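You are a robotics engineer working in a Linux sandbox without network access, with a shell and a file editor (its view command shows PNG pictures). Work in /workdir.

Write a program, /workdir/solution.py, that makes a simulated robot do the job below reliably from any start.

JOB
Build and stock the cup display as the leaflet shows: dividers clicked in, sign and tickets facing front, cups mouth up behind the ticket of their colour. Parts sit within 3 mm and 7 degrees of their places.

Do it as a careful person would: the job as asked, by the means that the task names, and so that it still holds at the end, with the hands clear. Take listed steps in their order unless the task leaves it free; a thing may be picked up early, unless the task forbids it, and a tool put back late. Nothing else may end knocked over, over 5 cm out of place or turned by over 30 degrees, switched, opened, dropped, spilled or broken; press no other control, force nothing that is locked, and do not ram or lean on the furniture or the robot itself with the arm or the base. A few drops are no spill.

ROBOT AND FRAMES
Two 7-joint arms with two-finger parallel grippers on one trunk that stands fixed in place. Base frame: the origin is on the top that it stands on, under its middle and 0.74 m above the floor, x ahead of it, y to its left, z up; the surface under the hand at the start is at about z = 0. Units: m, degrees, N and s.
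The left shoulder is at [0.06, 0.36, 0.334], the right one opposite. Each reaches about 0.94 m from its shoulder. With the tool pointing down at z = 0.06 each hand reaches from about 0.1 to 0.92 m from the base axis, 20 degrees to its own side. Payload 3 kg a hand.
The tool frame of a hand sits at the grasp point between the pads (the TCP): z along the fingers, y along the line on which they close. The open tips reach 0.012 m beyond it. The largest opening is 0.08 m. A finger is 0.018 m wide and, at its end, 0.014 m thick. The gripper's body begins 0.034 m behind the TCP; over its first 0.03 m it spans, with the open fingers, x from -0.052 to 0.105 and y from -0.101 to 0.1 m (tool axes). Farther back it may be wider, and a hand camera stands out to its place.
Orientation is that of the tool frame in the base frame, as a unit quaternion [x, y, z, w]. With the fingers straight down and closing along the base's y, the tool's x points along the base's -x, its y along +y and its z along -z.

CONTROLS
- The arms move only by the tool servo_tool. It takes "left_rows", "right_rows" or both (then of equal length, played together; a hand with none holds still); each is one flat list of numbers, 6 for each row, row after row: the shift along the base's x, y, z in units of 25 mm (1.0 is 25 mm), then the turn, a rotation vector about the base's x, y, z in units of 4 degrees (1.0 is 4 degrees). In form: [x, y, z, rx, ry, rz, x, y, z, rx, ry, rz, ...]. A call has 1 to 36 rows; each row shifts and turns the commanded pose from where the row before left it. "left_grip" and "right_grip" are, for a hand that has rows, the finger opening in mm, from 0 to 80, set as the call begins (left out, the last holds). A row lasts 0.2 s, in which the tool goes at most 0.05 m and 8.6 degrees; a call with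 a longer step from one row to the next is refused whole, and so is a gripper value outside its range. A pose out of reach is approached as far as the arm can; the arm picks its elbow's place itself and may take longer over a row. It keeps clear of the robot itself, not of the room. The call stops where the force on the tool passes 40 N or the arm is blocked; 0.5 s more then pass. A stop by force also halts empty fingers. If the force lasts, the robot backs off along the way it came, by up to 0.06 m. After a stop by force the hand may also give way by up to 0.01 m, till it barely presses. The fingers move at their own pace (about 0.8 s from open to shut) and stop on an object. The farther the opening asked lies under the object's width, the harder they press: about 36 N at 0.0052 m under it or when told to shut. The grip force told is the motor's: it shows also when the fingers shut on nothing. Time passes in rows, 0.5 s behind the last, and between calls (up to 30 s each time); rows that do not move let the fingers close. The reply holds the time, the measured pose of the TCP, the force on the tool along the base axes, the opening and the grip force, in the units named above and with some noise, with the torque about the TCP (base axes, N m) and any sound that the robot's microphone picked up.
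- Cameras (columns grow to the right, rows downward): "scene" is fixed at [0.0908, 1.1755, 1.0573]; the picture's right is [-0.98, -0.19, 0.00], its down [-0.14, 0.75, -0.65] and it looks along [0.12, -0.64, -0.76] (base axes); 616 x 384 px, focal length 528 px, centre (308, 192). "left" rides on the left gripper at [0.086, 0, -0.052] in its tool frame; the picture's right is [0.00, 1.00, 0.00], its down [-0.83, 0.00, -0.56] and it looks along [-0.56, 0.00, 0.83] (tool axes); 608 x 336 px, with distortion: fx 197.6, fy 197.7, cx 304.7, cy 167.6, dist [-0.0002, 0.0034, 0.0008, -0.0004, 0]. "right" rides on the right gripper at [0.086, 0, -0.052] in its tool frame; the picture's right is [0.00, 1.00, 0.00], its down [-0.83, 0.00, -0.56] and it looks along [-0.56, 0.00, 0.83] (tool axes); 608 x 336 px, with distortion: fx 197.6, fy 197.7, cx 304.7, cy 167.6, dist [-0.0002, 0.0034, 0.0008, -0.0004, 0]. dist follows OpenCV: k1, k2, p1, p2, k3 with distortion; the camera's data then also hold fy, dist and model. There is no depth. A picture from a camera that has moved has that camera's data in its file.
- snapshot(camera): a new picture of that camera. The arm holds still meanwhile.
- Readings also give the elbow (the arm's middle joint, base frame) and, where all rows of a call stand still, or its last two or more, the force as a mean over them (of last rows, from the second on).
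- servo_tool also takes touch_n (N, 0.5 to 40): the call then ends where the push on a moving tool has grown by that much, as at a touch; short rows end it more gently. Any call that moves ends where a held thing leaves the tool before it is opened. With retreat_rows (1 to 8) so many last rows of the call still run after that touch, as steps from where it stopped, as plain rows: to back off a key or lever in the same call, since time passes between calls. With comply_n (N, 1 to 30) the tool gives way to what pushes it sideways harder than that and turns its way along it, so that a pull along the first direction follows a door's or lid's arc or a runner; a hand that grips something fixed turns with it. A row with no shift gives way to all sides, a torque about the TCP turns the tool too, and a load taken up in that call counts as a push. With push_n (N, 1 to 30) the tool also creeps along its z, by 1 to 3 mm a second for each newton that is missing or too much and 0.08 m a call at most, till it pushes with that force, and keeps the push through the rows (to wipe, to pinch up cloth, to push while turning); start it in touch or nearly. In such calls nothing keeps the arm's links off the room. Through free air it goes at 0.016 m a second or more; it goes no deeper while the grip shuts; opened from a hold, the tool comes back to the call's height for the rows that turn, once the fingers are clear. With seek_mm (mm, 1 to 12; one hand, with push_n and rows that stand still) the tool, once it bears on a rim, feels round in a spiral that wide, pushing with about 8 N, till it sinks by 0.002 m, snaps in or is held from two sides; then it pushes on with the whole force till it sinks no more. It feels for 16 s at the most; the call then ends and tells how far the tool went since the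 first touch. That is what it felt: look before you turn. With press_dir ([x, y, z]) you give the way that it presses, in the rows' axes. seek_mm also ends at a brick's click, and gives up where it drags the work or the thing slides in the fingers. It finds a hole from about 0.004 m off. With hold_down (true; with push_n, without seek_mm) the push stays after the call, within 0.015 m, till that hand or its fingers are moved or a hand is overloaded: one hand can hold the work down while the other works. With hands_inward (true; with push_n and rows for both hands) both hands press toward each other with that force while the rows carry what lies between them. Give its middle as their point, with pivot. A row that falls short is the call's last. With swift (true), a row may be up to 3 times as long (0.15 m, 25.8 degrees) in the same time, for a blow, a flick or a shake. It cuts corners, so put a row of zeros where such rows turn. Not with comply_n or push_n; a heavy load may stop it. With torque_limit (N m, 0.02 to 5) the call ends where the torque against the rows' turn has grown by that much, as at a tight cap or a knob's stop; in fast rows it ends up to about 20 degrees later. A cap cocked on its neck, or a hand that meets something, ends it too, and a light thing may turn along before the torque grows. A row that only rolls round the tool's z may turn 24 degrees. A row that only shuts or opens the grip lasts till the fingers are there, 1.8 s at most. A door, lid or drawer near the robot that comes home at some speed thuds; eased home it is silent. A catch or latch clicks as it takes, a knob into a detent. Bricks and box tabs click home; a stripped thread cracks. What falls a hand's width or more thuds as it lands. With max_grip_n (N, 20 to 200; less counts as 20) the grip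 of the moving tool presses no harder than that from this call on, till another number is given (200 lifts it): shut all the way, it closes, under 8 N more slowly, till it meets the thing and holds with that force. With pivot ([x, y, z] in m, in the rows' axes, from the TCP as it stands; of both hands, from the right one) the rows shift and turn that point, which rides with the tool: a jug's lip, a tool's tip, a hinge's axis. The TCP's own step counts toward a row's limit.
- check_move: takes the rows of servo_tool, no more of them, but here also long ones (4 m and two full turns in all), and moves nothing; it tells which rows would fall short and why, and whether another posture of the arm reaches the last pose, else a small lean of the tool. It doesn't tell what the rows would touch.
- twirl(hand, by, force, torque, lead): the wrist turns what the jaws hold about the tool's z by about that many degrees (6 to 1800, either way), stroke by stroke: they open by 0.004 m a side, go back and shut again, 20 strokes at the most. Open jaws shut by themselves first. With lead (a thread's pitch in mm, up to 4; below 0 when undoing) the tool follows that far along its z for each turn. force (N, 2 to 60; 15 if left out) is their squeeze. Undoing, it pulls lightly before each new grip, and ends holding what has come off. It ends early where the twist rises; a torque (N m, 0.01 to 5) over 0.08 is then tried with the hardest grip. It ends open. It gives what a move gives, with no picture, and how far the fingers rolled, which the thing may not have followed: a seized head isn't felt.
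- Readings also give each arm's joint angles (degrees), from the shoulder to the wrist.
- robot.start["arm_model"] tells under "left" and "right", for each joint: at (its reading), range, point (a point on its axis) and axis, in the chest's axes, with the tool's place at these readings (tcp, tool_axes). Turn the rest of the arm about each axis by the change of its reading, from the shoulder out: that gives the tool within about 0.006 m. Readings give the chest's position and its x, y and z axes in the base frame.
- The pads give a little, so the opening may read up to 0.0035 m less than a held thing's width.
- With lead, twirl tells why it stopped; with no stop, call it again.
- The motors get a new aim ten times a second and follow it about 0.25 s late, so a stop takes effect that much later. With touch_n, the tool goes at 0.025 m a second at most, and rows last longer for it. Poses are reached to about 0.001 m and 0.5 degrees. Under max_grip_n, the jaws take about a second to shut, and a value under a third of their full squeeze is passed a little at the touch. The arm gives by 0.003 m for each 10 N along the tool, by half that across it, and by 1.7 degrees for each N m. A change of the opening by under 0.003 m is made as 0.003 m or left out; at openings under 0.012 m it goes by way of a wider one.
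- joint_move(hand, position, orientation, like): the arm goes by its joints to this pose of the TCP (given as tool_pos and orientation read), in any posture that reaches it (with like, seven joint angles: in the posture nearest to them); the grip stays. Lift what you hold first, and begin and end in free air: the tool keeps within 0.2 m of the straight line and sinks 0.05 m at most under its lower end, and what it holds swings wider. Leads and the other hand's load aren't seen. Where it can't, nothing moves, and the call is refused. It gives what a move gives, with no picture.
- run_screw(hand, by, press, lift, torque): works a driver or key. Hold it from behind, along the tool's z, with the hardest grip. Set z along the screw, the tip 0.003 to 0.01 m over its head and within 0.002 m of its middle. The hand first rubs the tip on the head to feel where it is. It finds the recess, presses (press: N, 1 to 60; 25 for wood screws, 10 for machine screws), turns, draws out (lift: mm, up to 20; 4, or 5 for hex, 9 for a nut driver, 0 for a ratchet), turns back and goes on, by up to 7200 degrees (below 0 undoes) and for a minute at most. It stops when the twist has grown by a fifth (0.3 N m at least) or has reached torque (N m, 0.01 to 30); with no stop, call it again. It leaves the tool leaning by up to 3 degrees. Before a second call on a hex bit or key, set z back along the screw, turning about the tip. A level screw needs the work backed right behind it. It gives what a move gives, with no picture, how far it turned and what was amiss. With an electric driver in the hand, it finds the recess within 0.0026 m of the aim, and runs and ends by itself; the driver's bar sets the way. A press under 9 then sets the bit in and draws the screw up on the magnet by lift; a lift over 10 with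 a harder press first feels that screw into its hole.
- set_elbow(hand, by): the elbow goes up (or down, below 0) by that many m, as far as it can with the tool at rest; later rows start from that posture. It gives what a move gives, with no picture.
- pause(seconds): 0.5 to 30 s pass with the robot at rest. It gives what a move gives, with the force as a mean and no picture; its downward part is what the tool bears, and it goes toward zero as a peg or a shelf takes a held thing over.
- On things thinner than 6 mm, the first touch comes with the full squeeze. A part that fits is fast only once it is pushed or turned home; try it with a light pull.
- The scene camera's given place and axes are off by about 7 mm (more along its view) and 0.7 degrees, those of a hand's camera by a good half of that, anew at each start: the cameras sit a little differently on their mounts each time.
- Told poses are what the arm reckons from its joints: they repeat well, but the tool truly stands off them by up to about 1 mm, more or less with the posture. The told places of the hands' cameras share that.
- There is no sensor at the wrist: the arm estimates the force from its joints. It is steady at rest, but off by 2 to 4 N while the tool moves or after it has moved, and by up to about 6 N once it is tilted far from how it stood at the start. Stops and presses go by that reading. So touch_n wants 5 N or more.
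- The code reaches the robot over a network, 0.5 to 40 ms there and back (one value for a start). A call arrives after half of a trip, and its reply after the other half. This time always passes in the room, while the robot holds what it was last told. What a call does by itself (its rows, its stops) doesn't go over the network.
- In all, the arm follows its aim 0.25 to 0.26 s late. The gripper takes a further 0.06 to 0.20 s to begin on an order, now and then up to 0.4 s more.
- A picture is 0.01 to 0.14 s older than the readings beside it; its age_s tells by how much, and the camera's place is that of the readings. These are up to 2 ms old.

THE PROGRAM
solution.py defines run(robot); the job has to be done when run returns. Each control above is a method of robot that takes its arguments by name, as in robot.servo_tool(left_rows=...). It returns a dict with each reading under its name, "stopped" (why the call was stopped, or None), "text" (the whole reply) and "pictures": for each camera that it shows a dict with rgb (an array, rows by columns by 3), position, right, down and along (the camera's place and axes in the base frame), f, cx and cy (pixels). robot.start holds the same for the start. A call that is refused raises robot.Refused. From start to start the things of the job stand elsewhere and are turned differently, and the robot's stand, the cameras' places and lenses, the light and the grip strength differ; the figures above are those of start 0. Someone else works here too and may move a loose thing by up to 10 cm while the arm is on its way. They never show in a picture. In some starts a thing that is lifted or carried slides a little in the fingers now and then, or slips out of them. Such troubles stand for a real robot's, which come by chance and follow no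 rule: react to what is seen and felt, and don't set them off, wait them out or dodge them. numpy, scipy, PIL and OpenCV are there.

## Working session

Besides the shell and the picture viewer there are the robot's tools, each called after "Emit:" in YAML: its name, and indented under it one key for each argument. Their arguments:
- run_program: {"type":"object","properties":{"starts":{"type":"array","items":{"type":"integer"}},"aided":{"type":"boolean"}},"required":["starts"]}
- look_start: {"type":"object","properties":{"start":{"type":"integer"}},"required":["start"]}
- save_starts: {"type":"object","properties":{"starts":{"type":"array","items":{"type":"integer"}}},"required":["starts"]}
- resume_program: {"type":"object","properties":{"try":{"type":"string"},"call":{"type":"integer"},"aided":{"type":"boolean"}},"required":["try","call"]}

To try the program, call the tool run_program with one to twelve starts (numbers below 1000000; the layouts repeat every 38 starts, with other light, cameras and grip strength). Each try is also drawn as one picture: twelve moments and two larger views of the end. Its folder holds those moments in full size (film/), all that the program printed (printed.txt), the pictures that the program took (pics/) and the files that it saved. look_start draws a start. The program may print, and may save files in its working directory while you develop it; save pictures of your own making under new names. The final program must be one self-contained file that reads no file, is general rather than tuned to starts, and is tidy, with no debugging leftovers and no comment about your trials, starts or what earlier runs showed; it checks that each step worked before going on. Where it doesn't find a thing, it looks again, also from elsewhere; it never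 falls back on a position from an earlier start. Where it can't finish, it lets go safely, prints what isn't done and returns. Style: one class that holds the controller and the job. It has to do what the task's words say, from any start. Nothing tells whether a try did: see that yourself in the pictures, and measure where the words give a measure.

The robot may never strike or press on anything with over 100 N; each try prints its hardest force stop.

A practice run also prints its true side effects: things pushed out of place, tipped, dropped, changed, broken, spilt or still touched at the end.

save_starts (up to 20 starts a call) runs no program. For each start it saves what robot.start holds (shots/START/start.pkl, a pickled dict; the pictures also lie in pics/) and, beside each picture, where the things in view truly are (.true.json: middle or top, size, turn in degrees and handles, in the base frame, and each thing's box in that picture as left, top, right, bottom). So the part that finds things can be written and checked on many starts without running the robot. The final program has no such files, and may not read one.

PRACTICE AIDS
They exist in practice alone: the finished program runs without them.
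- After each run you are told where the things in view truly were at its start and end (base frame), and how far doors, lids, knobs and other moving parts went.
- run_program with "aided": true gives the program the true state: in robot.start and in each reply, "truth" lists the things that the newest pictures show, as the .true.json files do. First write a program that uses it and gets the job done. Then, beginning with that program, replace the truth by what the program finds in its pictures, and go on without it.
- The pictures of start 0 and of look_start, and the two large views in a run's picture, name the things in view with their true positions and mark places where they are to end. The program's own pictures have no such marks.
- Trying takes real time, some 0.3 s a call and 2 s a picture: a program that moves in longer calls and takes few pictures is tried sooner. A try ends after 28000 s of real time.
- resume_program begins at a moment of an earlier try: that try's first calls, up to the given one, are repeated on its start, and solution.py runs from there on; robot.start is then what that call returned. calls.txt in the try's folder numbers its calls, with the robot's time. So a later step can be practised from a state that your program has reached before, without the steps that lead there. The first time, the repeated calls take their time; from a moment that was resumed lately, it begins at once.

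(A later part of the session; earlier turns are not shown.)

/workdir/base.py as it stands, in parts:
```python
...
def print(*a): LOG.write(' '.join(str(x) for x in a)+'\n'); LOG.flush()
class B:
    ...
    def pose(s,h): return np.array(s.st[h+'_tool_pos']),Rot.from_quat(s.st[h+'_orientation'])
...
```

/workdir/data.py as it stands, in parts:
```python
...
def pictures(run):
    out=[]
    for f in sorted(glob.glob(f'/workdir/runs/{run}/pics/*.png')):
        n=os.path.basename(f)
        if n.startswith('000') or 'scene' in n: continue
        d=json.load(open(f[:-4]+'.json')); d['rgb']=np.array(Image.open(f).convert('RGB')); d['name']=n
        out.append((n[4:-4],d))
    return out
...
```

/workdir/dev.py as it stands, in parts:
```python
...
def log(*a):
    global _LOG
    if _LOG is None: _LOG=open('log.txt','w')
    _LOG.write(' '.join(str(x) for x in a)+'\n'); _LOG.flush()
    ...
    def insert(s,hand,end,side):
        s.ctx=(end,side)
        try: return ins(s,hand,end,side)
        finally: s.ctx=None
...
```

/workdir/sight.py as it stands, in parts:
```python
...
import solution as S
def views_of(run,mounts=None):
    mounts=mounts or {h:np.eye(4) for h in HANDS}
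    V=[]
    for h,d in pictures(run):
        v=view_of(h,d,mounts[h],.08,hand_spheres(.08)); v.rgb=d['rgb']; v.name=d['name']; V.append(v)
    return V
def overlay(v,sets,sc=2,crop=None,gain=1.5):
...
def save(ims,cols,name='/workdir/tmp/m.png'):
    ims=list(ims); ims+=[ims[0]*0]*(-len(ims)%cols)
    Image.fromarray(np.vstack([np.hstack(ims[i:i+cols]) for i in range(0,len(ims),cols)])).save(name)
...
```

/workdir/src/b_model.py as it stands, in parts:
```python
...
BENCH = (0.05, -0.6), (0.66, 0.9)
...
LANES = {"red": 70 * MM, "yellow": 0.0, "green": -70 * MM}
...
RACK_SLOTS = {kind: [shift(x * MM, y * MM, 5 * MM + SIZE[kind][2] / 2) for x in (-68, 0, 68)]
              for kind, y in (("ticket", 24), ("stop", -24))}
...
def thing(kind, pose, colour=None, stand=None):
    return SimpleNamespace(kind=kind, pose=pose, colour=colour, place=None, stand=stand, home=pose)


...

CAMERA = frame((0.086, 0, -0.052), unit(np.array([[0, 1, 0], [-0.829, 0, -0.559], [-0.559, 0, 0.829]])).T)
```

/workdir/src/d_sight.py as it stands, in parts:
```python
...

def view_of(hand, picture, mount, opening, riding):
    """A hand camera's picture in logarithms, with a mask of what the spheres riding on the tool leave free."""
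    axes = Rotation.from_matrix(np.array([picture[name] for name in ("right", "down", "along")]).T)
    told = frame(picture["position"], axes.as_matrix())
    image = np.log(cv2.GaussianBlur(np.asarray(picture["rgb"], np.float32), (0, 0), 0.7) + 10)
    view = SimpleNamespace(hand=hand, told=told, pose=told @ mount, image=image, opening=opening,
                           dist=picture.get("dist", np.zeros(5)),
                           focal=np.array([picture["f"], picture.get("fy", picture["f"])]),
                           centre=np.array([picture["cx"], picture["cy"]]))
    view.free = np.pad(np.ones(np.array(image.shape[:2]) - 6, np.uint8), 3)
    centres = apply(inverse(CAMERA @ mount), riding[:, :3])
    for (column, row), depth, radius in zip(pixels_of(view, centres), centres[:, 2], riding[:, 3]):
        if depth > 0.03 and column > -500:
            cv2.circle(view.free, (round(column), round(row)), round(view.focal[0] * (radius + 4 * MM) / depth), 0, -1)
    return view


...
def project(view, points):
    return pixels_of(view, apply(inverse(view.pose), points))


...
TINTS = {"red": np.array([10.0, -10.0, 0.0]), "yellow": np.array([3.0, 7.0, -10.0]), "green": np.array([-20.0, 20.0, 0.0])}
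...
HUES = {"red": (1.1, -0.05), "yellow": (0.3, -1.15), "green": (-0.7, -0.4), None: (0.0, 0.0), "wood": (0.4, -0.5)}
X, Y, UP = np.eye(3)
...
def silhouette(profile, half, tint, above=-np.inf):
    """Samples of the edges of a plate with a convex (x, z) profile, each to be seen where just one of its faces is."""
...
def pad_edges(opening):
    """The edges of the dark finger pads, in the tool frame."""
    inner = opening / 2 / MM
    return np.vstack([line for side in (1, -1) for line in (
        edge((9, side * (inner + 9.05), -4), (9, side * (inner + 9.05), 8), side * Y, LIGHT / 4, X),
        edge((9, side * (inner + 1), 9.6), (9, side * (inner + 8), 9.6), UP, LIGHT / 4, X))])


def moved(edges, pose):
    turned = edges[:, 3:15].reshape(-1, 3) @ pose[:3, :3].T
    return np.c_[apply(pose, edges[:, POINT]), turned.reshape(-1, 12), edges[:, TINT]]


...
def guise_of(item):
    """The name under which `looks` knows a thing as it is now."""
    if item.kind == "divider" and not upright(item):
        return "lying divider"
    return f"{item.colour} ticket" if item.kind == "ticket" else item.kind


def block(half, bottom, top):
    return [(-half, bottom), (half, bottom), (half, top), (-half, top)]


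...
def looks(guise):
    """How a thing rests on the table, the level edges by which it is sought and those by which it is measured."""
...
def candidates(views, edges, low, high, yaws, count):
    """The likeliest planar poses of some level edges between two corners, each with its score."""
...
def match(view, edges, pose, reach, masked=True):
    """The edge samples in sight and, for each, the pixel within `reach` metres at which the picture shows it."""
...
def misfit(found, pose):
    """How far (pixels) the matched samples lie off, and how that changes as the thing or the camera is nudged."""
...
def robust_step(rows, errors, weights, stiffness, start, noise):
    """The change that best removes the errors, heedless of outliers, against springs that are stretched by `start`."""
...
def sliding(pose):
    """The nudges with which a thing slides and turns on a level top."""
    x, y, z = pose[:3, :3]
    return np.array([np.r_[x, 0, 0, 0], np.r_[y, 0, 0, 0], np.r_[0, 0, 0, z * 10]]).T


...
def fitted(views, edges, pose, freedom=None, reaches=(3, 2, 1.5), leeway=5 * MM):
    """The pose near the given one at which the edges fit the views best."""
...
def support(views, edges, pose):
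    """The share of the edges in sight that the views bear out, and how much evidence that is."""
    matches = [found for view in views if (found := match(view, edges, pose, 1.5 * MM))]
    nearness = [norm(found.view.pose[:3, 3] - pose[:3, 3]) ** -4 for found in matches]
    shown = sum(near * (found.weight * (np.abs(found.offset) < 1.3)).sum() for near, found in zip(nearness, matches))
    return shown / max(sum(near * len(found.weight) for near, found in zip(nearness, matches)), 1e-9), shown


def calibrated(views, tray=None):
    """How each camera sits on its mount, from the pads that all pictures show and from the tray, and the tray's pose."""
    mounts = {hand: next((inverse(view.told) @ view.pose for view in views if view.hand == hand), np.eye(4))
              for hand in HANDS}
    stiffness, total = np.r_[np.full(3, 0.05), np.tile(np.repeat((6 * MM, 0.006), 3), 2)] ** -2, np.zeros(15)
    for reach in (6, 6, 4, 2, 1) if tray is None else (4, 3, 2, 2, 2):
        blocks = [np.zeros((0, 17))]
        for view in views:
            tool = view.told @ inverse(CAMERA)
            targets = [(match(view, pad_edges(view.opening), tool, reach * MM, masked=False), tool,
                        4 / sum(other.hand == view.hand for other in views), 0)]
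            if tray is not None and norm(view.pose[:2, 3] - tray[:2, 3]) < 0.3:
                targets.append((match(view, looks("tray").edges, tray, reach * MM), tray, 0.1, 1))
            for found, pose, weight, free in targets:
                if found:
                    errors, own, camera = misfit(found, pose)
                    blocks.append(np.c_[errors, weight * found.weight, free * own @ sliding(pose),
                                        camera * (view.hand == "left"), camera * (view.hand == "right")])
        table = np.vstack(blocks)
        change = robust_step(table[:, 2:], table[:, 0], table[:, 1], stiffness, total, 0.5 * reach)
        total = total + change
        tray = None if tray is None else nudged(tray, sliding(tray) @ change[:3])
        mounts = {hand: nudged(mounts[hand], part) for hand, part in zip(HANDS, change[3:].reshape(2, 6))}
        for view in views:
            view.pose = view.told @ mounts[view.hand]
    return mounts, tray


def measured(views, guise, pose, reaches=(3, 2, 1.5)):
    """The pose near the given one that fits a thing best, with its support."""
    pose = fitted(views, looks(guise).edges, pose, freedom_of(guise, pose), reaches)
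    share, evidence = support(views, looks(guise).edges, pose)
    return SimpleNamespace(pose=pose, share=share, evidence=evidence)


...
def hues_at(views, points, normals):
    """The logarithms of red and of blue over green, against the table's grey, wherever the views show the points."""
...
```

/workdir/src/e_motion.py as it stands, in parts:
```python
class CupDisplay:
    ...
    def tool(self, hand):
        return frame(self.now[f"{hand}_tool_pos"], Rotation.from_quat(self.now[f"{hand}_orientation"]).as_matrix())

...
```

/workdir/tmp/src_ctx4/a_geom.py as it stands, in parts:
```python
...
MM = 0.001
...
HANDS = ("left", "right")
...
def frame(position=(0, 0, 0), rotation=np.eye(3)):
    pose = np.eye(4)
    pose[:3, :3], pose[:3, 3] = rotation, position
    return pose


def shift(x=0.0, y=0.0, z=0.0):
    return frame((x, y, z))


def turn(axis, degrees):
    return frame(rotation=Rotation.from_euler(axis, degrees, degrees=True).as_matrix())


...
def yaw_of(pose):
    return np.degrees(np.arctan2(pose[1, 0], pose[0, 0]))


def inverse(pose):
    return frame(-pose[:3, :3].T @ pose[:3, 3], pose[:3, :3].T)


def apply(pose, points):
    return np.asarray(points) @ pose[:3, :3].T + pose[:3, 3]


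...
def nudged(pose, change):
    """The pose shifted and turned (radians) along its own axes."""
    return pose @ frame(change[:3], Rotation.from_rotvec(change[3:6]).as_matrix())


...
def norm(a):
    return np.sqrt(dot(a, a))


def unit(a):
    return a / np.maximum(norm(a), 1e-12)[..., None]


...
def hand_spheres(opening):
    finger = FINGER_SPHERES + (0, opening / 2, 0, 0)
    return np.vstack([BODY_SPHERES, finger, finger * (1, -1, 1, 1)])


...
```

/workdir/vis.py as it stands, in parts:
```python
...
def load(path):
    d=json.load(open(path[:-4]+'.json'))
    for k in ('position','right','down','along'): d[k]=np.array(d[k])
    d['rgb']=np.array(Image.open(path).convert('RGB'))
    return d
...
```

```bash
cd /workdir && cat data.py && cat > hv.py <<'E'
from sight import *
import json
def entries(run,tag=None):
    M=json.load(open(f'{run}/meta.json')); P=list(pictures(run))
    P=P[-len(M):] if len(P)>len(M) else P
    out=[]
    for m,(h,d) in zip(M,P):
        if tag and m['tag'] not in tag: continue
        assert h==m['h']
        v=view_of(h,d,np.eye(4),m['opening'],hand_spheres(m['opening'])); mount=inverse(v.told)@np.array(m['pose'])
        v=view_of(h,d,mount,m['opening'],hand_spheres(m['opening'])); v.rgb=d['rgb']; v.name=d['name']; v.m=m; v.d=d; v.mount=mount
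        v.tool=v.told@inverse(CAMERA); v.truth=[thing(k,np.array(p),c) for k,c,p,r in m['truth']]
        v.things=[thing(k,np.array(p),c) for k,c,p,r in m['things']]
        for t,r in zip(v.things,m['things']): t.place=r[3]
        out.append(v)
    return out
E
cat > tmp/t20.py <<'E'
import sys; sys.path.insert(0,'/workdir')
from hv import *
V=entries('runs/030_start14',['check_hold'])
ims=[]
for i in (1,4,7,8,10,16):
    v=V[i]; k,c,p=v.m['load']; it=thing(k,v.tool@np.array(p),c)
    ims.append(overlay(v,[(looks(guise_of(it)).edges,it.pose),(looks('tray').edges,v.things[0].pose)],sc=2,gain=1.3)[:,220:-220])
save(ims,2)
E
python3 tmp/t20.py
```

```text
import sys,json,glob,os; sys.path.insert(0,'/workdir')
import numpy as np
from PIL import Image
def pictures(run):
    out=[]
    for f in sorted(glob.glob(f'/workdir/runs/{run}/pics/*.png')):
        n=os.path.basename(f)
        if n.startswith('000') or 'scene' in n: continue
        d=json.load(open(f[:-4]+'.json')); d['rgb']=np.array(Image.open(f).convert('RGB')); d['name']=n
        out.append((n[4:-4],d))
    return out
def survey(run):
    return json.load(open(f'/workdir/runs/{run}/survey.json'))
RUNS=[os.path.basename(os.path.dirname(f)) for f in sorted(glob.glob('/workdir/runs/*/survey.json'))]Traceback (most recent call last):
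  File "/workdir/tmp/t20.py", line 6, in <module>
    v=V[i]; k,c,p=v.m['load']; it=thing(k,v.tool@np.array(p),c)
      ~^^^
IndexError: list index out of range
```

View /workdir/tmp/m.png

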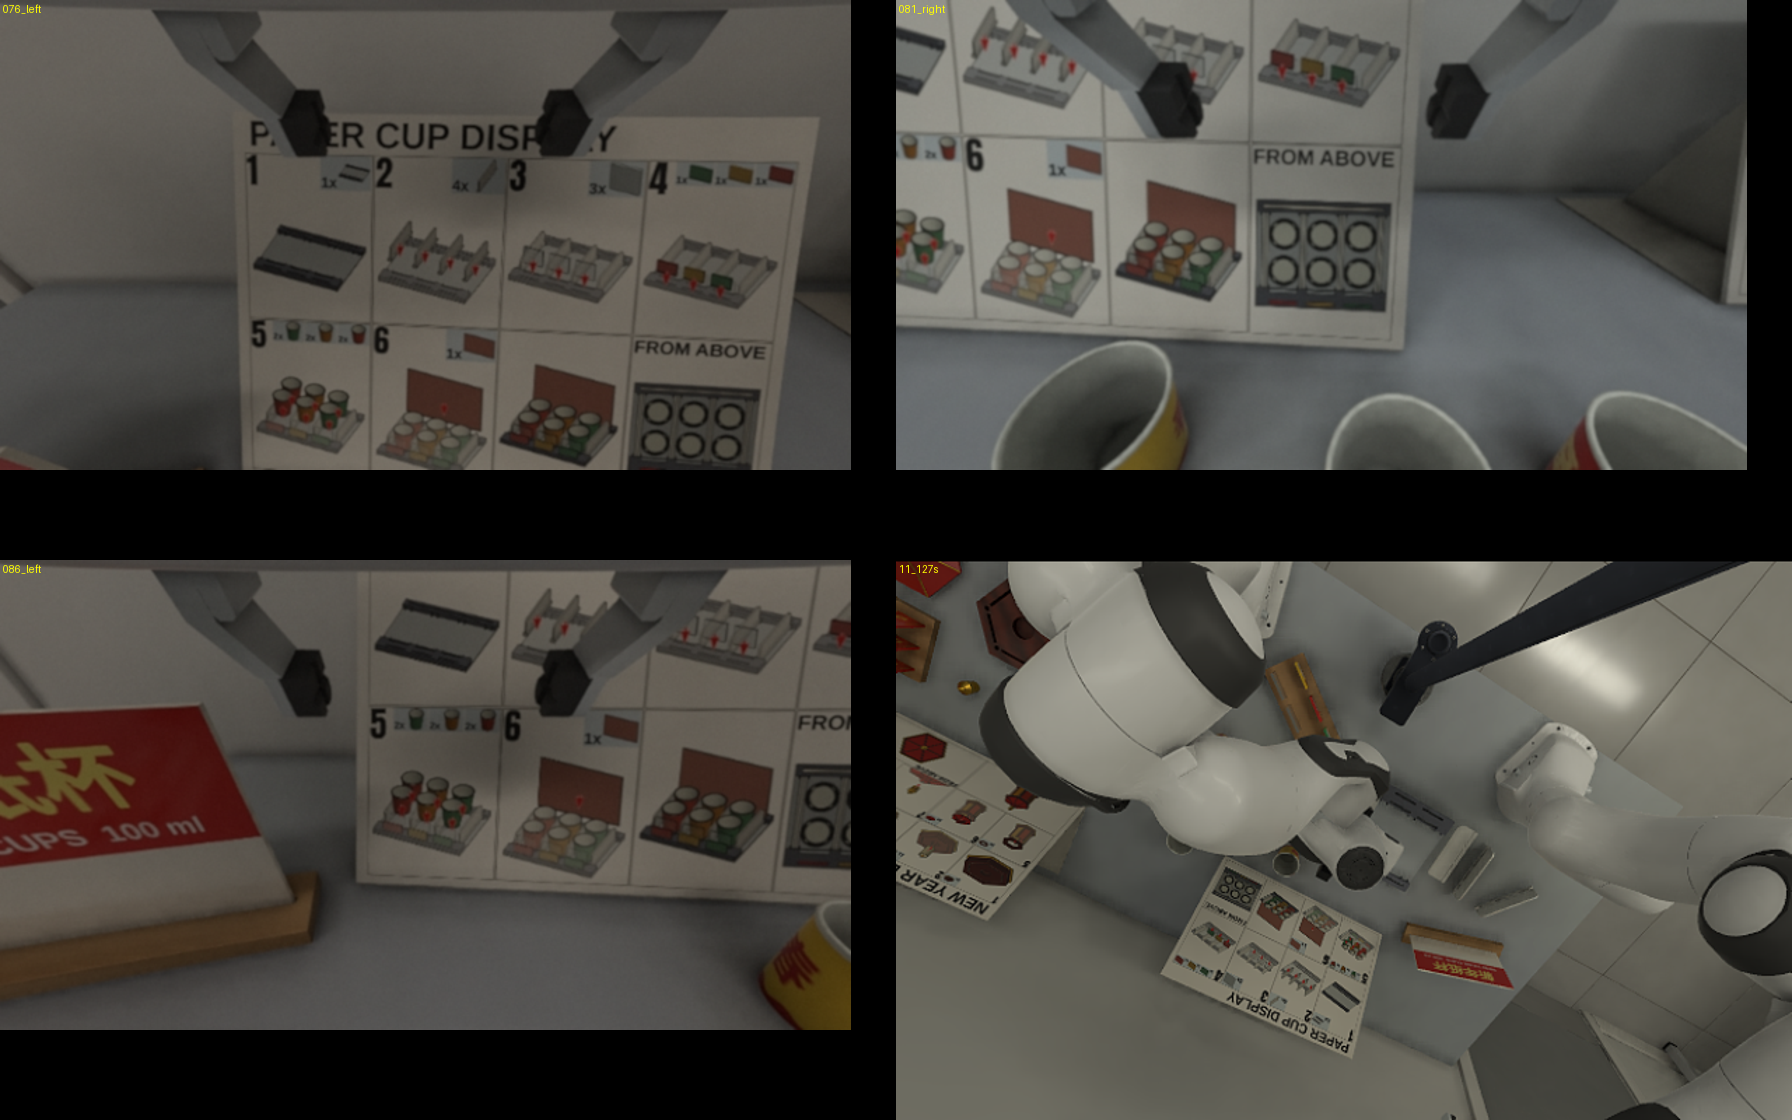

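```bash
cd /workdir && sed -i "s#open(f'{run}/meta.json')#open(f'/workdir/runs/{run}/meta.json')#" hv.py && sed -i "s#runs/030#030#" tmp/t20.py && python3 tmp/t20.py && python3 -c "
from PIL import Image
im=Image.open('/workdir/tmp/m.png'); print(im.size); im.resize((im.width*4//5,im.height*4//5),Image.LANCZOS).save('/workdir/tmp/m.png')"
```

```text
(1552, 2016)
```

View /workdir/tmp/m.png

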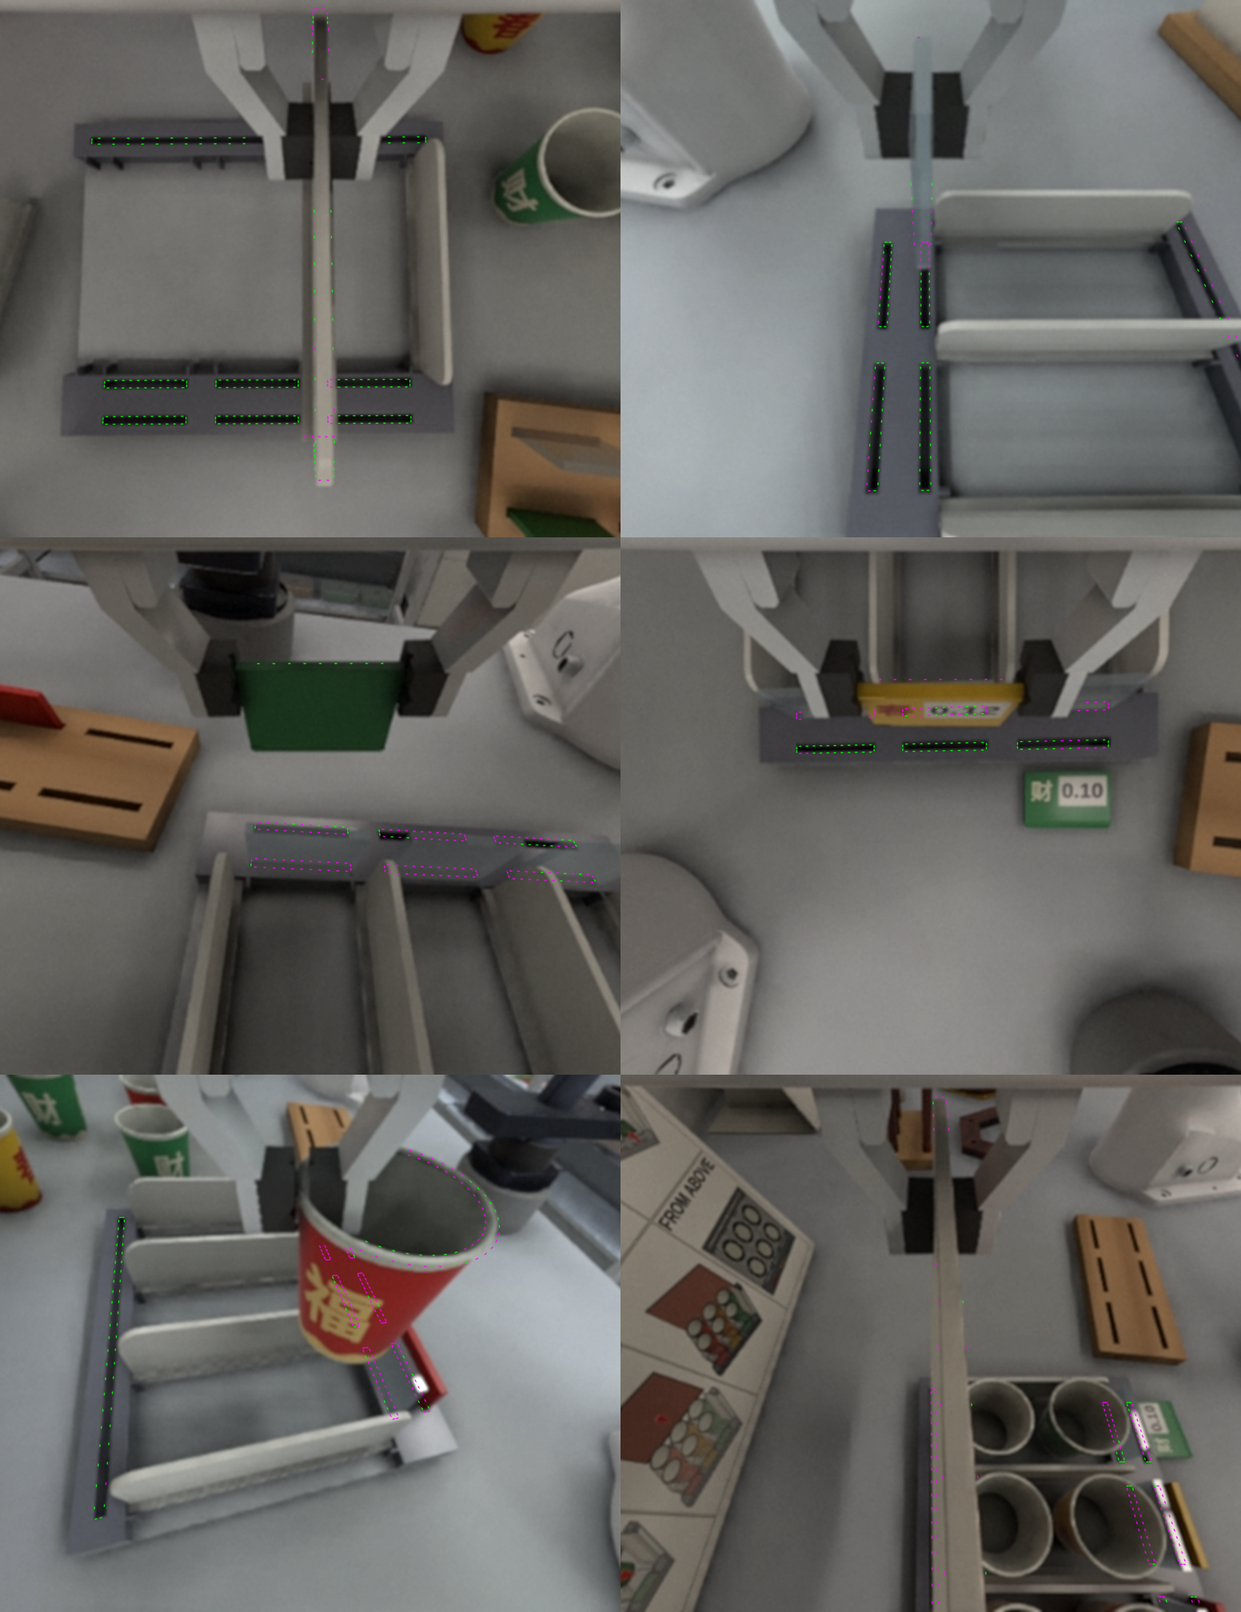

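```bash
cd /workdir && cat > tmp/t21.py <<'E'
import sys; sys.path.insert(0,'/workdir')
from hv import *
np.set_printoptions(suppress=True,linewidth=200)
def mm(v): return (np.asarray(v)*1000).round(1)
def near(v,it):
    c=[t for t in v.truth if t.kind==it.kind and t.colour==it.colour]
    t=min(c,key=lambda t:norm(t.pose[:3,3]-it.pose[:3,3]),default=None)
    return t if t and norm(t.pose[:3,3]-it.pose[:3,3])<.03 else None
for run in ('030_start14','030_start17'):
    for v in entries(run,['check_hold']):
        k,c,p=v.m['load']
        if k!='ticket': continue
        it=thing(k,v.tool@np.array(p),c); v.free[3:-3,3:-3]=1
        E=silhouette(block(26,-18,18),2.5,TINTS[c])
        E=moved(E,np.array(p))
        F=np.array([[1,0,0,0,0,0],[0,0,1,0,0,0],[0,0,0,0,8,0],[0,.3,0,0,0,0]]).T
        T=fitted([v],E,v.tool,F,(4,3,2,1.5),leeway=3*MM); P=T@np.array(p); t=near(v,it)
        d=inverse(it.pose)@P
        print(run[-2:],c,'fit',mm(d[:3,3]),'bottom',mm(apply(d,(0,0,-.018))+(0,0,.018)),Rotation.from_matrix(d[:3,:3]).as_rotvec(degrees=True).round(1),'true',t and mm(it.pose[:3,:3].T@(t.pose[:3,3]-it.pose[:3,3])),np.round(support([v],E,T)[0],2))
    H=entries(run,['check_hold','check_placed'])
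    for a,v in zip(H,H[1:]):
        if v.m['tag']!='check_placed': continue
        k,c,p=a.m['load']; it=min((t for t in v.things if t.kind==k and t.colour==c),key=lambda t:norm(t.pose[:2,3]-(a.tool@np.array(p))[:2,3]))
        f=measured([v],guise_of(it),it.pose,(5,3,2,1.5)); t=near(v,it); d=inverse(it.pose)@f.pose
        print('  placed',k,c,mm(d[:3,3]),Rotation.from_matrix(d[:3,:3]).as_rotvec(degrees=True).round(1),'share %.2f'%f.share,'true',t and mm(it.pose[:3,:3].T@(t.pose[:3,3]-it.pose[:3,3])))
E
python3 tmp/t21.py; tail -9 runs/030_start17/log.txt | cut -c1-100
```

```text
14 green fit [ 0.1  5.1 -2.2] bottom [ 0.1  5.9 -2.2] [ 2.4 -0.   0. ] true [ 0.7  2.9 -0.3] 0.78
14 yellow fit [0.  1.8 1.6] bottom [0.  1.6 1.6] [-0.6  0.  -0. ] true [ 0.6  1.8 -0.8] 0.78
14 red fit [-0.1 -2.4 -0.9] bottom [-0.1 -3.3 -0.9] [-2.8 -0.  -0. ] true [ 1.2 -2.3  0.2] 0.85
  placed divider None [ 0.4 -0.1  0. ] [0.  0.  0.1] share 0.63 true None
  placed divider None [-0.4  0.1  0. ] [ 0.  0. -0.] share 0.66 true [-0.   0.9  0. ]
  placed divider None [-0.6 -0.6  0. ] [ 0.   0.  -0.1] share 0.67 true [0.8 0.9 1. ]
  placed divider None [-1.1 -0.4  0. ] [ 0.   0.  -0.1] share 0.68 true [0.7 0.9 0. ]
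  placed stop None [-1.  -1.6  0. ] [0. 0. 1.] share 0.21 true [ 0.8 -0.8  0. ]
  placed stop None [ 0.2 -2.2  0. ] [0.  0.  0.3] share 0.17 true [ 0.8 -0.9  0. ]
  placed stop None [-1.2 -0.8  0. ] [0.  0.  0.6] share 0.13 true [-0.2 -0.1  0. ]
  placed ticket green [-2.7 -0.4  0. ] [0. 0. 0.] share 0.04 true None
  placed ticket yellow [-0.8 -2.7  0. ] [ 0.   0.  -0.8] share 0.92 true [-0.3 -0.9  0. ]
  placed ticket red [-1.3  1.2  0. ] [ 0.   0.  -0.3] share 0.90 true [-0.3 -0.8  0. ]
  placed cup red [1.2 0.2 0. ] [0. 0. 0.] share 0.94 true [ 0.2 -0.1  0. ]
  placed cup yellow [-0.2 -0.8  0. ] [0. 0. 0.] share 0.95 true [-0.5  0.7  0. ]
  placed cup green [0.  0.8 0. ] [0. 0. 0.] share 0.93 true [0.1 0.1 0. ]
  placed cup red [0.3 0.2 0. ] [0. 0. 0.] share 0.96 true [ 0.1 -0.2  0. ]
  placed cup yellow [0.4 1.  0. ] [0. 0. 0.] share 0.97 true [ 0.  -0.1  0. ]
  placed cup green [-0.5  1.   0. ] [0. 0. 0.] share 0.96 true [-0.   0.1  0. ]
  placed sign None [-0.2 -1.  -0. ] [ 0.3 -0.  -2.7] share 0.39 true [1.1 2.1 0. ]
17 red fit [ 0.   4.2 -1.6] bottom [ 0.   5.1 -1.6] [ 2.8 -0.  -0. ] true [ 0.8  2.4 -0.9] 0.73
17 yellow fit [-0.   0.9 -0. ] bottom [-0.   0.6 -0. ] [-0.9 -0.  -0. ] true [ 1.2  2.4 -1.2] 0.78
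17 green fit [ 5.2  0.2 -0.4] bottom [ 5.   0.2 -0.4] [-0.   0.5  0. ] true [ 3.5 -1.1 -0.4] 0.68
17 green fit [-0.  -3.9 -1.4] bottom [-0.  -4.8 -1.4] [-2.9 -0.   0. ] true [ 1.  -2.7 -0.6] 0.84
  placed divider None [-0.7  0.4  0. ] [0.  0.  0.4] share 0.41 true [0.7 1.4 1. ]
  placed divider None [-1.3  0.7  0. ] [0.  0.  0.5] share 0.46 true None
  placed divider None [-3.3 -0.4  0. ] [0.  0.  0.3] share 0.57 true [-0.6  1.4  1. ]
  placed divider None [-1.5 -0.3  0. ] [ 0.  0. -0.] share 0.70 true [-0.7  1.4  1. ]
  placed stop None [-0.9 -0.7  0. ] [0.  0.  1.2] share 0.39 true [ 1.2 -0.4  0. ]
  placed stop None [-0.3 -2.5  0. ] [ 0.   0.  -1.4] share 0.43 true [ 1.2 -0.5  0. ]
  placed stop None [-0.6 -1.1  0. ] [ 0.   0.  -0.5] share 0.33 true [0.2 0.4 0. ]
  placed ticket red [-0.7 -2.2  0. ] [0.  0.  0.3] share 0.60 true [1.2 0.6 0. ]
  placed ticket yellow [ 1.  -2.3  0. ] [ 0.   0.  -0.9] share 0.71 true [1.2 0.5 0. ]
  placed ticket green [1.1 0.9 0. ] [0.  0.  0.6] share 0.82 true [ 3.4 -0.4  0. ]
  placed ticket green [-0.1  1.   0. ] [0.  0.  0.2] share 0.91 true [ 1.2 -0.6  0. ]
  placed cup red [-0.3 -0.1  0. ] [0. 0. 0.] share 0.93 true [-1.3 -0.3  0. ]
  placed cup yellow [1.  0.9 0. ] [0. 0. 0.] share 0.96 true [-0.5 -0.3  0. ]
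  placed cup green [-0.7  1.3  0. ] [0. 0. 0.] share 0.95 true [-0.1 -0.4  0. ]
  placed cup red [-1.2  0.7  0. ] [0. 0. 0.] share 0.94 true [-1.4 -0.4  0. ]
  placed cup yellow [-0.9  1.3  0. ] [0. 0. 0.] share 0.96 true [-1.5 -0.3  0. ]
  placed cup green [-0.7  0.5  0. ] [0. 0. 0.] share 0.95 true [-1.1 -1.   0. ]
  placed sign None [ 0.  -0.4  0. ] [0.1 0.  0.2] share 0.26 true [ 0.5 -5.5  0. ]
  held [0.3,-0.1,-0.5] y0 t4 tilt 5 w 3.6 
    [ -3.7  -0.1 -20.6] rot [ 0.  -4.5 -0.1] F [0 0 1] w 3.6   
    [-2.9  0.   4. ] rot [ 0.1 -4.6 -0.1] F [0 0 1] w 3.6   
    [-2.8 -0.2  2.9] rot [ 0.  -4.5 -0.1] F [ 0  1 -1] w 3.6   
    [-0.1 -0.2  3.3] rot [-0.2 -4.8  0. ] F [ 2 -1 -2] w 3.6   the force on the tool changed  
    [ 0.5 -0.3  3.5] rot [ 0.2  0.1 -0. ] F [ 1  1 -1] w 3.6   
    [ 0.3 -0.1 12.1] rot [ 0.2  0.4 -0. ] F [ 0 -1  2] w 3.6   the force on the tool changed  
  placed [0.5,-5.5,0.0] y0 t5 BAD
end 789.9 1080
```

```bash
cd /workdir && cat > tmp/t22.py <<'E'
import sys,pickle; sys.path.insert(0,'/workdir')
from hv import *
np.set_printoptions(suppress=True,linewidth=200)
for n in (0,14,17):
    s=pickle.load(open(f'shots/{n}/start.pkl','rb'))
    for h in HANDS:
        T=frame(s[h+'_tool_pos'],Rotation.from_quat(s[h+'_orientation']).as_matrix()); p=s['pictures'][h]
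        C=frame(p['position'],np.array([p[k] for k in ('right','down','along')]).T)
        D=inverse(T)@C; print(n,h,(D[:3,3]*1000).round(2),D[:3,2].round(4))
V=entries('030_start12'); S=[v for v in V if v.m['tag']=='survey']
M=V[-1]; print([(t.kind,t.colour) for t in M.things if t.kind in('ticket','rack','stop')])
R=next(t for t in M.things if t.kind=='rack').pose; print(R[:2,3],yaw_of(R))
mounts={v.hand:v.mount for v in V[-3:]}
for v in S: v.pose=v.told@mounts.get(v.hand,np.eye(4))
calibrated(S,M.things[0].pose)
for slot in RACK_SLOTS['ticket']:
    pose=R@slot
    points = np.array([(x, y, z) for x in range(-22, 23, 4) for y, z in ((0, 18), (2.5, 15), (-2.5, 15))]) * MM
    normals = unit(points * (0, 1, 0) + 1e-3 * UP)
    hues = hues_at(S, apply(pose, points), normals @ pose[:3, :3].T)
    nearest = norm(hues[:, None] - np.array(list(HUES.values()))).argmin(1); print(np.bincount(nearest,minlength=5),[round(measured(S,c+' ticket',pose,(2,1.5)).share,2) for c in LANES])
S.sort(key=lambda v:norm(project(v,R[:3,3][None])[0]-v.centre))
save([overlay(v,[(looks('rack').edges,R)],sc=3,crop=(160,110)) for v in S[:4]],4)
E
python3 tmp/t22.py
```

```text
0 left [ 85.81  -0.8  -52.43] [-0.5626 -0.0003  0.8268]
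0 right [ 87.2  -0.7 -51.6] [-0.5623 -0.0008  0.8269]
14 left [ 85.6  -0.8 -52.5] [-0.5626 -0.0002  0.8267]
14 right [ 87.3  -1.3 -51.8] [-0.5626 -0.0003  0.8268]
17 left [ 85.5   -0.6  -52.57] [-0.5636 -0.0004  0.826 ]
17 right [ 87.1  -1.2 -51.6] [-0.5642 -0.0011  0.8256]
[('rack', None), ('ticket', 'red'), ('ticket', 'green'), ('stop', None), ('stop', None), ('stop', None)]
[ 0.21579535 -0.23693606] 84.5453642004796
[  0  46   0   0 182] [np.float64(0.04), np.float64(0.63), np.float64(0.12)]
[155   0   0  10 147] [np.float64(0.76), np.float64(0.17), np.float64(0.0)]
[  0   0 149 210  13] [np.float64(0.0), np.float64(0.1), np.float64(0.8)]
```

View /workdir/tmp/m.png

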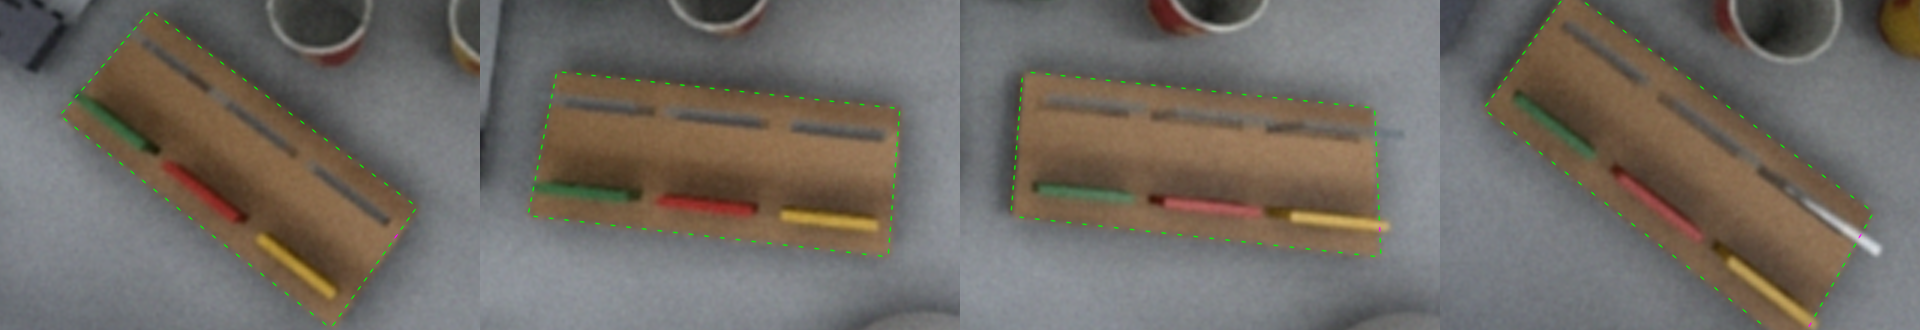

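```bash
cd /workdir && cp -r src tmp/src_ctx5
python3 - <<'E'
import re
p='/workdir/src/d_sight.py'; s=open(p).read()
old=s[s.index('def view_of('):s.index('    view.free = np.pad')]
new='''def view_of(hand, picture, tool, mount, opening, riding):
    """A hand camera's picture in logarithms, with a mask of what the spheres riding on the tool leave free."""
    image = np.log(cv2.GaussianBlur(np.asarray(picture["rgb"], np.float32), (0, 0), 0.7) + 10)
    view = SimpleNamespace(hand=hand, tool=tool, pose=tool @ mount, image=image, opening=opening,
                           dist=picture.get("dist", np.zeros(5)),
                           focal=np.array([picture["f"], picture.get("fy", picture["f"])]),
                           centre=np.array([picture["cx"], picture["cy"]]))
'''
s=s.replace(old,new).replace("apply(inverse(CAMERA @ mount), riding[:, :3])","apply(inverse(mount), riding[:, :3])")
old=s[s.index('def calibrated('):s.index('def measured(')]
new='''def tray_as_shown(view, tray):
    """Where one view by itself puts the tray, which is known roughly."""
    edges, middle = looks("tray").edges, tray[:2, 3]
    found = candidates([view], edges, middle - 0.02, middle + 0.02, yaw_of(tray) + np.arange(-3, 3.1, 1.5), 1)
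    return fitted([view], edges, found[0][1] if found else tray, np.diag([1, 1, 1, 5, 5, 10]), (4, 3, 2))


def calibrated(views, tray=None):
    """How each camera sits on its hand, from the pads that all pictures show and from the tray, and the tray's pose."""
    mounts = {hand: next((inverse(view.tool) @ view.pose for view in views if view.hand == hand), CAMERA)
              for hand in HANDS}
    near = [] if tray is None else [view for view in views if norm(view.pose[:2, 3] - tray[:2, 3]) < 0.3]
    slots = [match(view, looks("tray").edges, tray_as_shown(view, tray), 2 * MM) for view in near]
    stiffness, total = np.r_[np.full(3, 0.05), np.tile(np.repeat((6 * MM, 0.006), 3), 2)] ** -2, np.zeros(15)
    for reach in (6, 6, 4, 3, 2, 2, 1.5):
        if reach < 3:
            slots = [match(view, looks("tray").edges, tray, reach * MM) for view in near]
        targets = [(found, tray, 0.1, 1) for found in slots]
        targets += [(match(view, pad_edges(view.opening), view.tool, reach * MM, masked=False), view.tool,
                     4 / sum(other.hand == view.hand for other in views), 0) for view in views]
        blocks = [np.zeros((0, 17))]
        for found, pose, weight, free in targets:
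            if found:
                errors, own, camera = misfit(found, pose)
                blocks.append(np.c_[errors, weight * found.weight, free * own @ sliding(pose),
                                    camera * (found.view.hand == "left"), camera * (found.view.hand == "right")])
        table = np.vstack(blocks)
        change = robust_step(table[:, 2:], table[:, 0], table[:, 1], stiffness, total, 0.5 * reach)
        total = total + change
        tray = None if tray is None else nudged(tray, sliding(tray) @ change[:3])
        mounts = {hand: nudged(mounts[hand], part) for hand, part in zip(HANDS, change[3:].reshape(2, 6))}
        for view in views:
            view.pose = view.tool @ mounts[view.hand]
    return mounts, tray


'''
s=s.replace(old,new)
open(p,'w').write(s)
p='/workdir/src/b_model.py'; s=open(p).read()
s=s[:s.index('CAMERA = ')]+'CAMERA = shift(0.086, 0, -0.052) @ turn("y", -34.2) @ turn("z", 90)\n'
open(p,'w').write(s)
p='/workdir/sight.py'; s=open(p).read()
s=s.replace("mounts=mounts or {h:np.eye(4) for h in HANDS}","mounts=mounts or {h:CAMERA for h in HANDS}").replace("view_of(h,d,mounts[h],","view_of(h,d,told(d)@inverse(CAMERA),mounts[h],")
s=s.replace("def views_of","def told(d): return frame(d['position'],Rotation.from_matrix(np.array([d[n] for n in ('right','down','along')]).T).as_matrix())\ndef views_of")
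open(p,'w').write(s)
p='/workdir/hv.py'; s=open(p).read()
a=s.index("        v=view_of(h,d,np.eye(4)"); b=s.index("v.truth=")
s=s[:a]+"""        tool=np.array(m['tool']) if 'tool' in m else told(d)@inverse(CAMERA); mount=inverse(tool)@np.array(m['pose'])
        v=view_of(h,d,tool,mount,m['opening'],hand_spheres(m['opening'])); v.rgb=d['rgb']; v.name=d['name']; v.m=m; v.d=d; v.mount=mount
        """+s[b:]
open(p,'w').write(s)
E
./build.sh && cat > tmp/t23.py <<'E'
import sys,time; sys.path.insert(0,'/workdir')
from hv import *
np.set_printoptions(suppress=True,linewidth=200)
print(CAMERA.round(3))
for run in sys.argv[1:]:
    V=views_of(run)[:18]; t=time.time(); calibrated(V); L=looks('tray')
    c=candidates(V,L.sought,*BENCH,L.yaws,3)
    M,tray=calibrated(V,c[0][1])
    print(run,[round(s,2) for s,_ in c],(tray[:2,3]*1e3).round(1),round(yaw_of(tray),2),'share %.2f'%support(V,L.edges,tray)[0],[((inverse(CAMERA)@M[h])[:3,3]*1e3).round(1) for h in HANDS],round(time.time()-t))
E
python3 tmp/t23.py 030_start0 030_start9 030_start3 030_start12 030_start14 030_start17 029_start1 029_start2 029_start7 029_start8
```

```text
[[ 0.    -0.827 -0.562  0.086]
 [ 1.     0.     0.     0.   ]
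 [ 0.    -0.562  0.827 -0.052]
 [ 0.     0.     0.     1.   ]]
030_start0 [np.float64(0.36), np.float64(0.25), np.float64(0.23)] [302. 329.] -0.0 share 0.93 [array([ 3.5, -2.7, -5. ]), array([ 0.1, -0.8, -2.6])] 1
030_start9 [np.float64(0.43), np.float64(0.31), np.float64(0.27)] [298.  125.5] 0.03 share 0.69 [array([-2.4, -1. , -3.4]), array([-3. , -2. , -3.7])] 1
030_start3 [np.float64(0.72), np.float64(0.49), np.float64(0.44)] [302.1 128.2] -0.04 share 0.96 [array([ 2.2, -0. ,  5.9]), array([ 0. , -3.9, -5. ])] 2
030_start12 [np.float64(0.69), np.float64(0.46), np.float64(0.45)] [302.5  30.2] -0.15 share 0.86 [array([ 2.1, -2.9,  2. ]), array([ 2.9, -1. , -2.4])] 1
030_start14 [np.float64(0.77), np.float64(0.53), np.float64(0.47)] [302.  128.9] -0.13 share 0.93 [array([ 3.9,  0.7, -4.6]), array([-1.4, -2.6,  5. ])] 1
030_start17 [np.float64(0.63), np.float64(0.43), np.float64(0.39)] [302.3 128.4] -0.12 share 0.82 [array([-2.4,  2. , -0.4]), array([ 2.7, -1. ,  0. ])] 1
029_start1 [np.float64(0.84), np.float64(0.57), np.float64(0.54)] [301.8 331.2] -0.06 share 0.95 [array([ 1.5, -1.4,  7.7]), array([-0. , -2.1,  6.7])] 1
029_start2 [np.float64(0.77), np.float64(0.52), np.float64(0.5)] [300.7 329. ] 0.07 share 0.94 [array([-0.5, -1.1, -1.1]), array([ 2.2, -0.8, -2.6])] 1
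029_start7 [np.float64(0.81), np.float64(0.55), np.float64(0.54)] [302.1  30.2] 0.01 share 0.90 [array([-0.1, -5.8, -1.8]), array([-2.4,  1.6, -0.9])] 1
029_start8 [np.float64(0.73), np.float64(0.5), np.float64(0.47)] [300.6 430.5] 0.05 share 0.95 [array([ 4.8,  0.3, -0.5]), array([0., 0., 0.])] 1
```

```bash
cd /workdir && cat > tmp/t24.py <<'E'
import sys,time; sys.path.insert(0,'/workdir')
from hv import *
np.set_printoptions(suppress=True,linewidth=200)
for n in (14,28):
    V=views_of('030_start9')[:n]; calibrated(V); L=looks('tray')
    for sc,tray in candidates(V,L.sought,*BENCH,L.yaws,2):
      for k in range(2):
        M,tray=calibrated(V,tray)
        print(n,round(sc,2),(tray[:2,3]*1e3).round(1),round(yaw_of(tray),2),'share %.2f'%support(V,L.edges,tray)[0],[((inverse(CAMERA)@M[h])[:3,3]*1e3).round(1) for h in HANDS])
V=views_of('030_start9')[:14]; calibrated(V); M,tray=calibrated(V,candidates(V,L.sought,*BENCH,L.yaws,2)[0][1])
N=[v for v in V if norm(v.pose[:2,3]-tray[:2,3])<.3]
print([(v.hand[0],round(support([v],L.edges,tray)[0],2),round(support([v],L.edges,tray_as_shown(v,tray))[0],2)) for v in N])
save([overlay(v,[(L.edges,tray)],sc=2,crop=(200,150)) for v in N],4)
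E
python3 tmp/t24.py
```

```text
14 0.39 [298.1 131.1] -0.0 share 0.70 [array([-2.5, -1. , -3.4]), array([-3. , -2. , -3.7])]
14 0.39 [298.7 130.8] -0.01 share 0.71 [array([-2.6, -1.3, -3.3]), array([-2.8, -2. , -3.7])]
14 0.29 [298.7 192.6] -0.05 share 0.50 [array([-2.6, -1.3, -3.3]), array([-2.8, -2. , -3.7])]
14 0.29 [298.7 192.7] -0.05 share 0.50 [array([-2.6, -1.3, -3.3]), array([-2.8, -2. , -3.7])]
28 0.32 [301.2 129.3] 0.05 share 0.95 [array([2.3, 2.6, 5.4]), array([-2.6, -2.7, -3.4])]
28 0.32 [301.4 129.3] 0.05 share 0.95 [array([2.3, 2.5, 5.4]), array([-2.6, -2.7, -3.4])]
28 0.24 [293.  -60.3] 31.03 share 0.38 [array([2.4, 2.6, 5.4]), array([-2.6, -2.5, -3.5])]
28 0.24 [292.2 -60. ] 30.98 share 0.38 [array([2.5, 2.7, 5.3]), array([-2.6, -2.3, -3.6])]
[('l', np.float64(0.67), np.float64(0.96)), ('l', np.float64(0.85), np.float64(0.95)), ('l', np.float64(0.52), np.float64(0.94)), ('l', np.float64(0.57), np.float64(0.94)), ('r', np.float64(0.97), np.float64(0.97)), ('r', np.float64(0.98), np.float64(0.98))]
```

View /workdir/tmp/m.png

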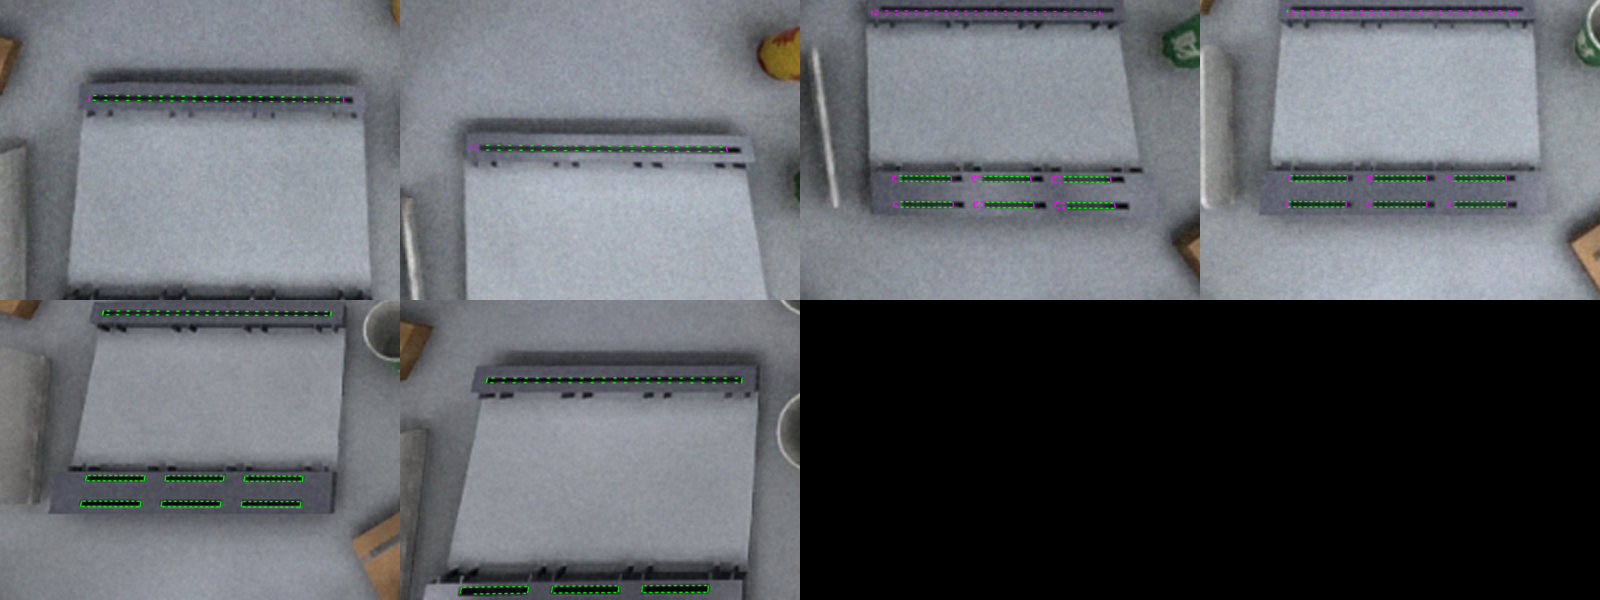

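```bash
cd /workdir && cat > tmp/t25.py <<'E'
import sys,time,copy; sys.path.insert(0,'/workdir')
from hv import *
np.set_printoptions(suppress=True,linewidth=200)
ims=[]
for run,n in (('030_start9',28),('030_start0',18),('030_start17',18)):
    V=views_of(run)[:n]; M0,_=calibrated(V); L=looks('tray'); M,tray=calibrated(V,candidates(V,L.sought,*BENCH,L.yaws,2)[0][1])
    for h in HANDS:
        v=copy.copy(next(v for v in V if v.hand==h)); W=[w for w in V if w.hand==h]; v.image=np.mean([w.image for w in W],0); v.rgb=np.mean([w.rgb for w in W],0); v.free=v.free*0+1
        print(run,h,((inverse(CAMERA)@M0[h])[:3,3]*1e3).round(1),((inverse(CAMERA)@M[h])[:3,3]*1e3).round(1))
        if h=='left':
          for m in (M0[h],M[h]):
            v.pose=v.tool@m; ims.append(overlay(v,[(pad_edges(.08),v.tool)],sc=3,crop=(280,70),gain=2))
save(ims,2)
E
python3 tmp/t25.py
```

```text
030_start9 left [-2.3 -0.3 -3.7] [2.3 2.6 5.4]
030_start9 right [-2.9 -2.5 -3.5] [-2.6 -2.7 -3.4]
030_start0 left [-0.5 -0.9  3.6] [ 3.5 -2.7 -5. ]
030_start0 right [ 0.1 -0.8 -2.6] [ 0.1 -0.8 -2.6]
030_start17 left [-1.9  1.9 -0.3] [-2.4  2.  -0.4]
030_start17 right [ 2.1 -0.5 -0.2] [ 2.7 -1.   0. ]
```

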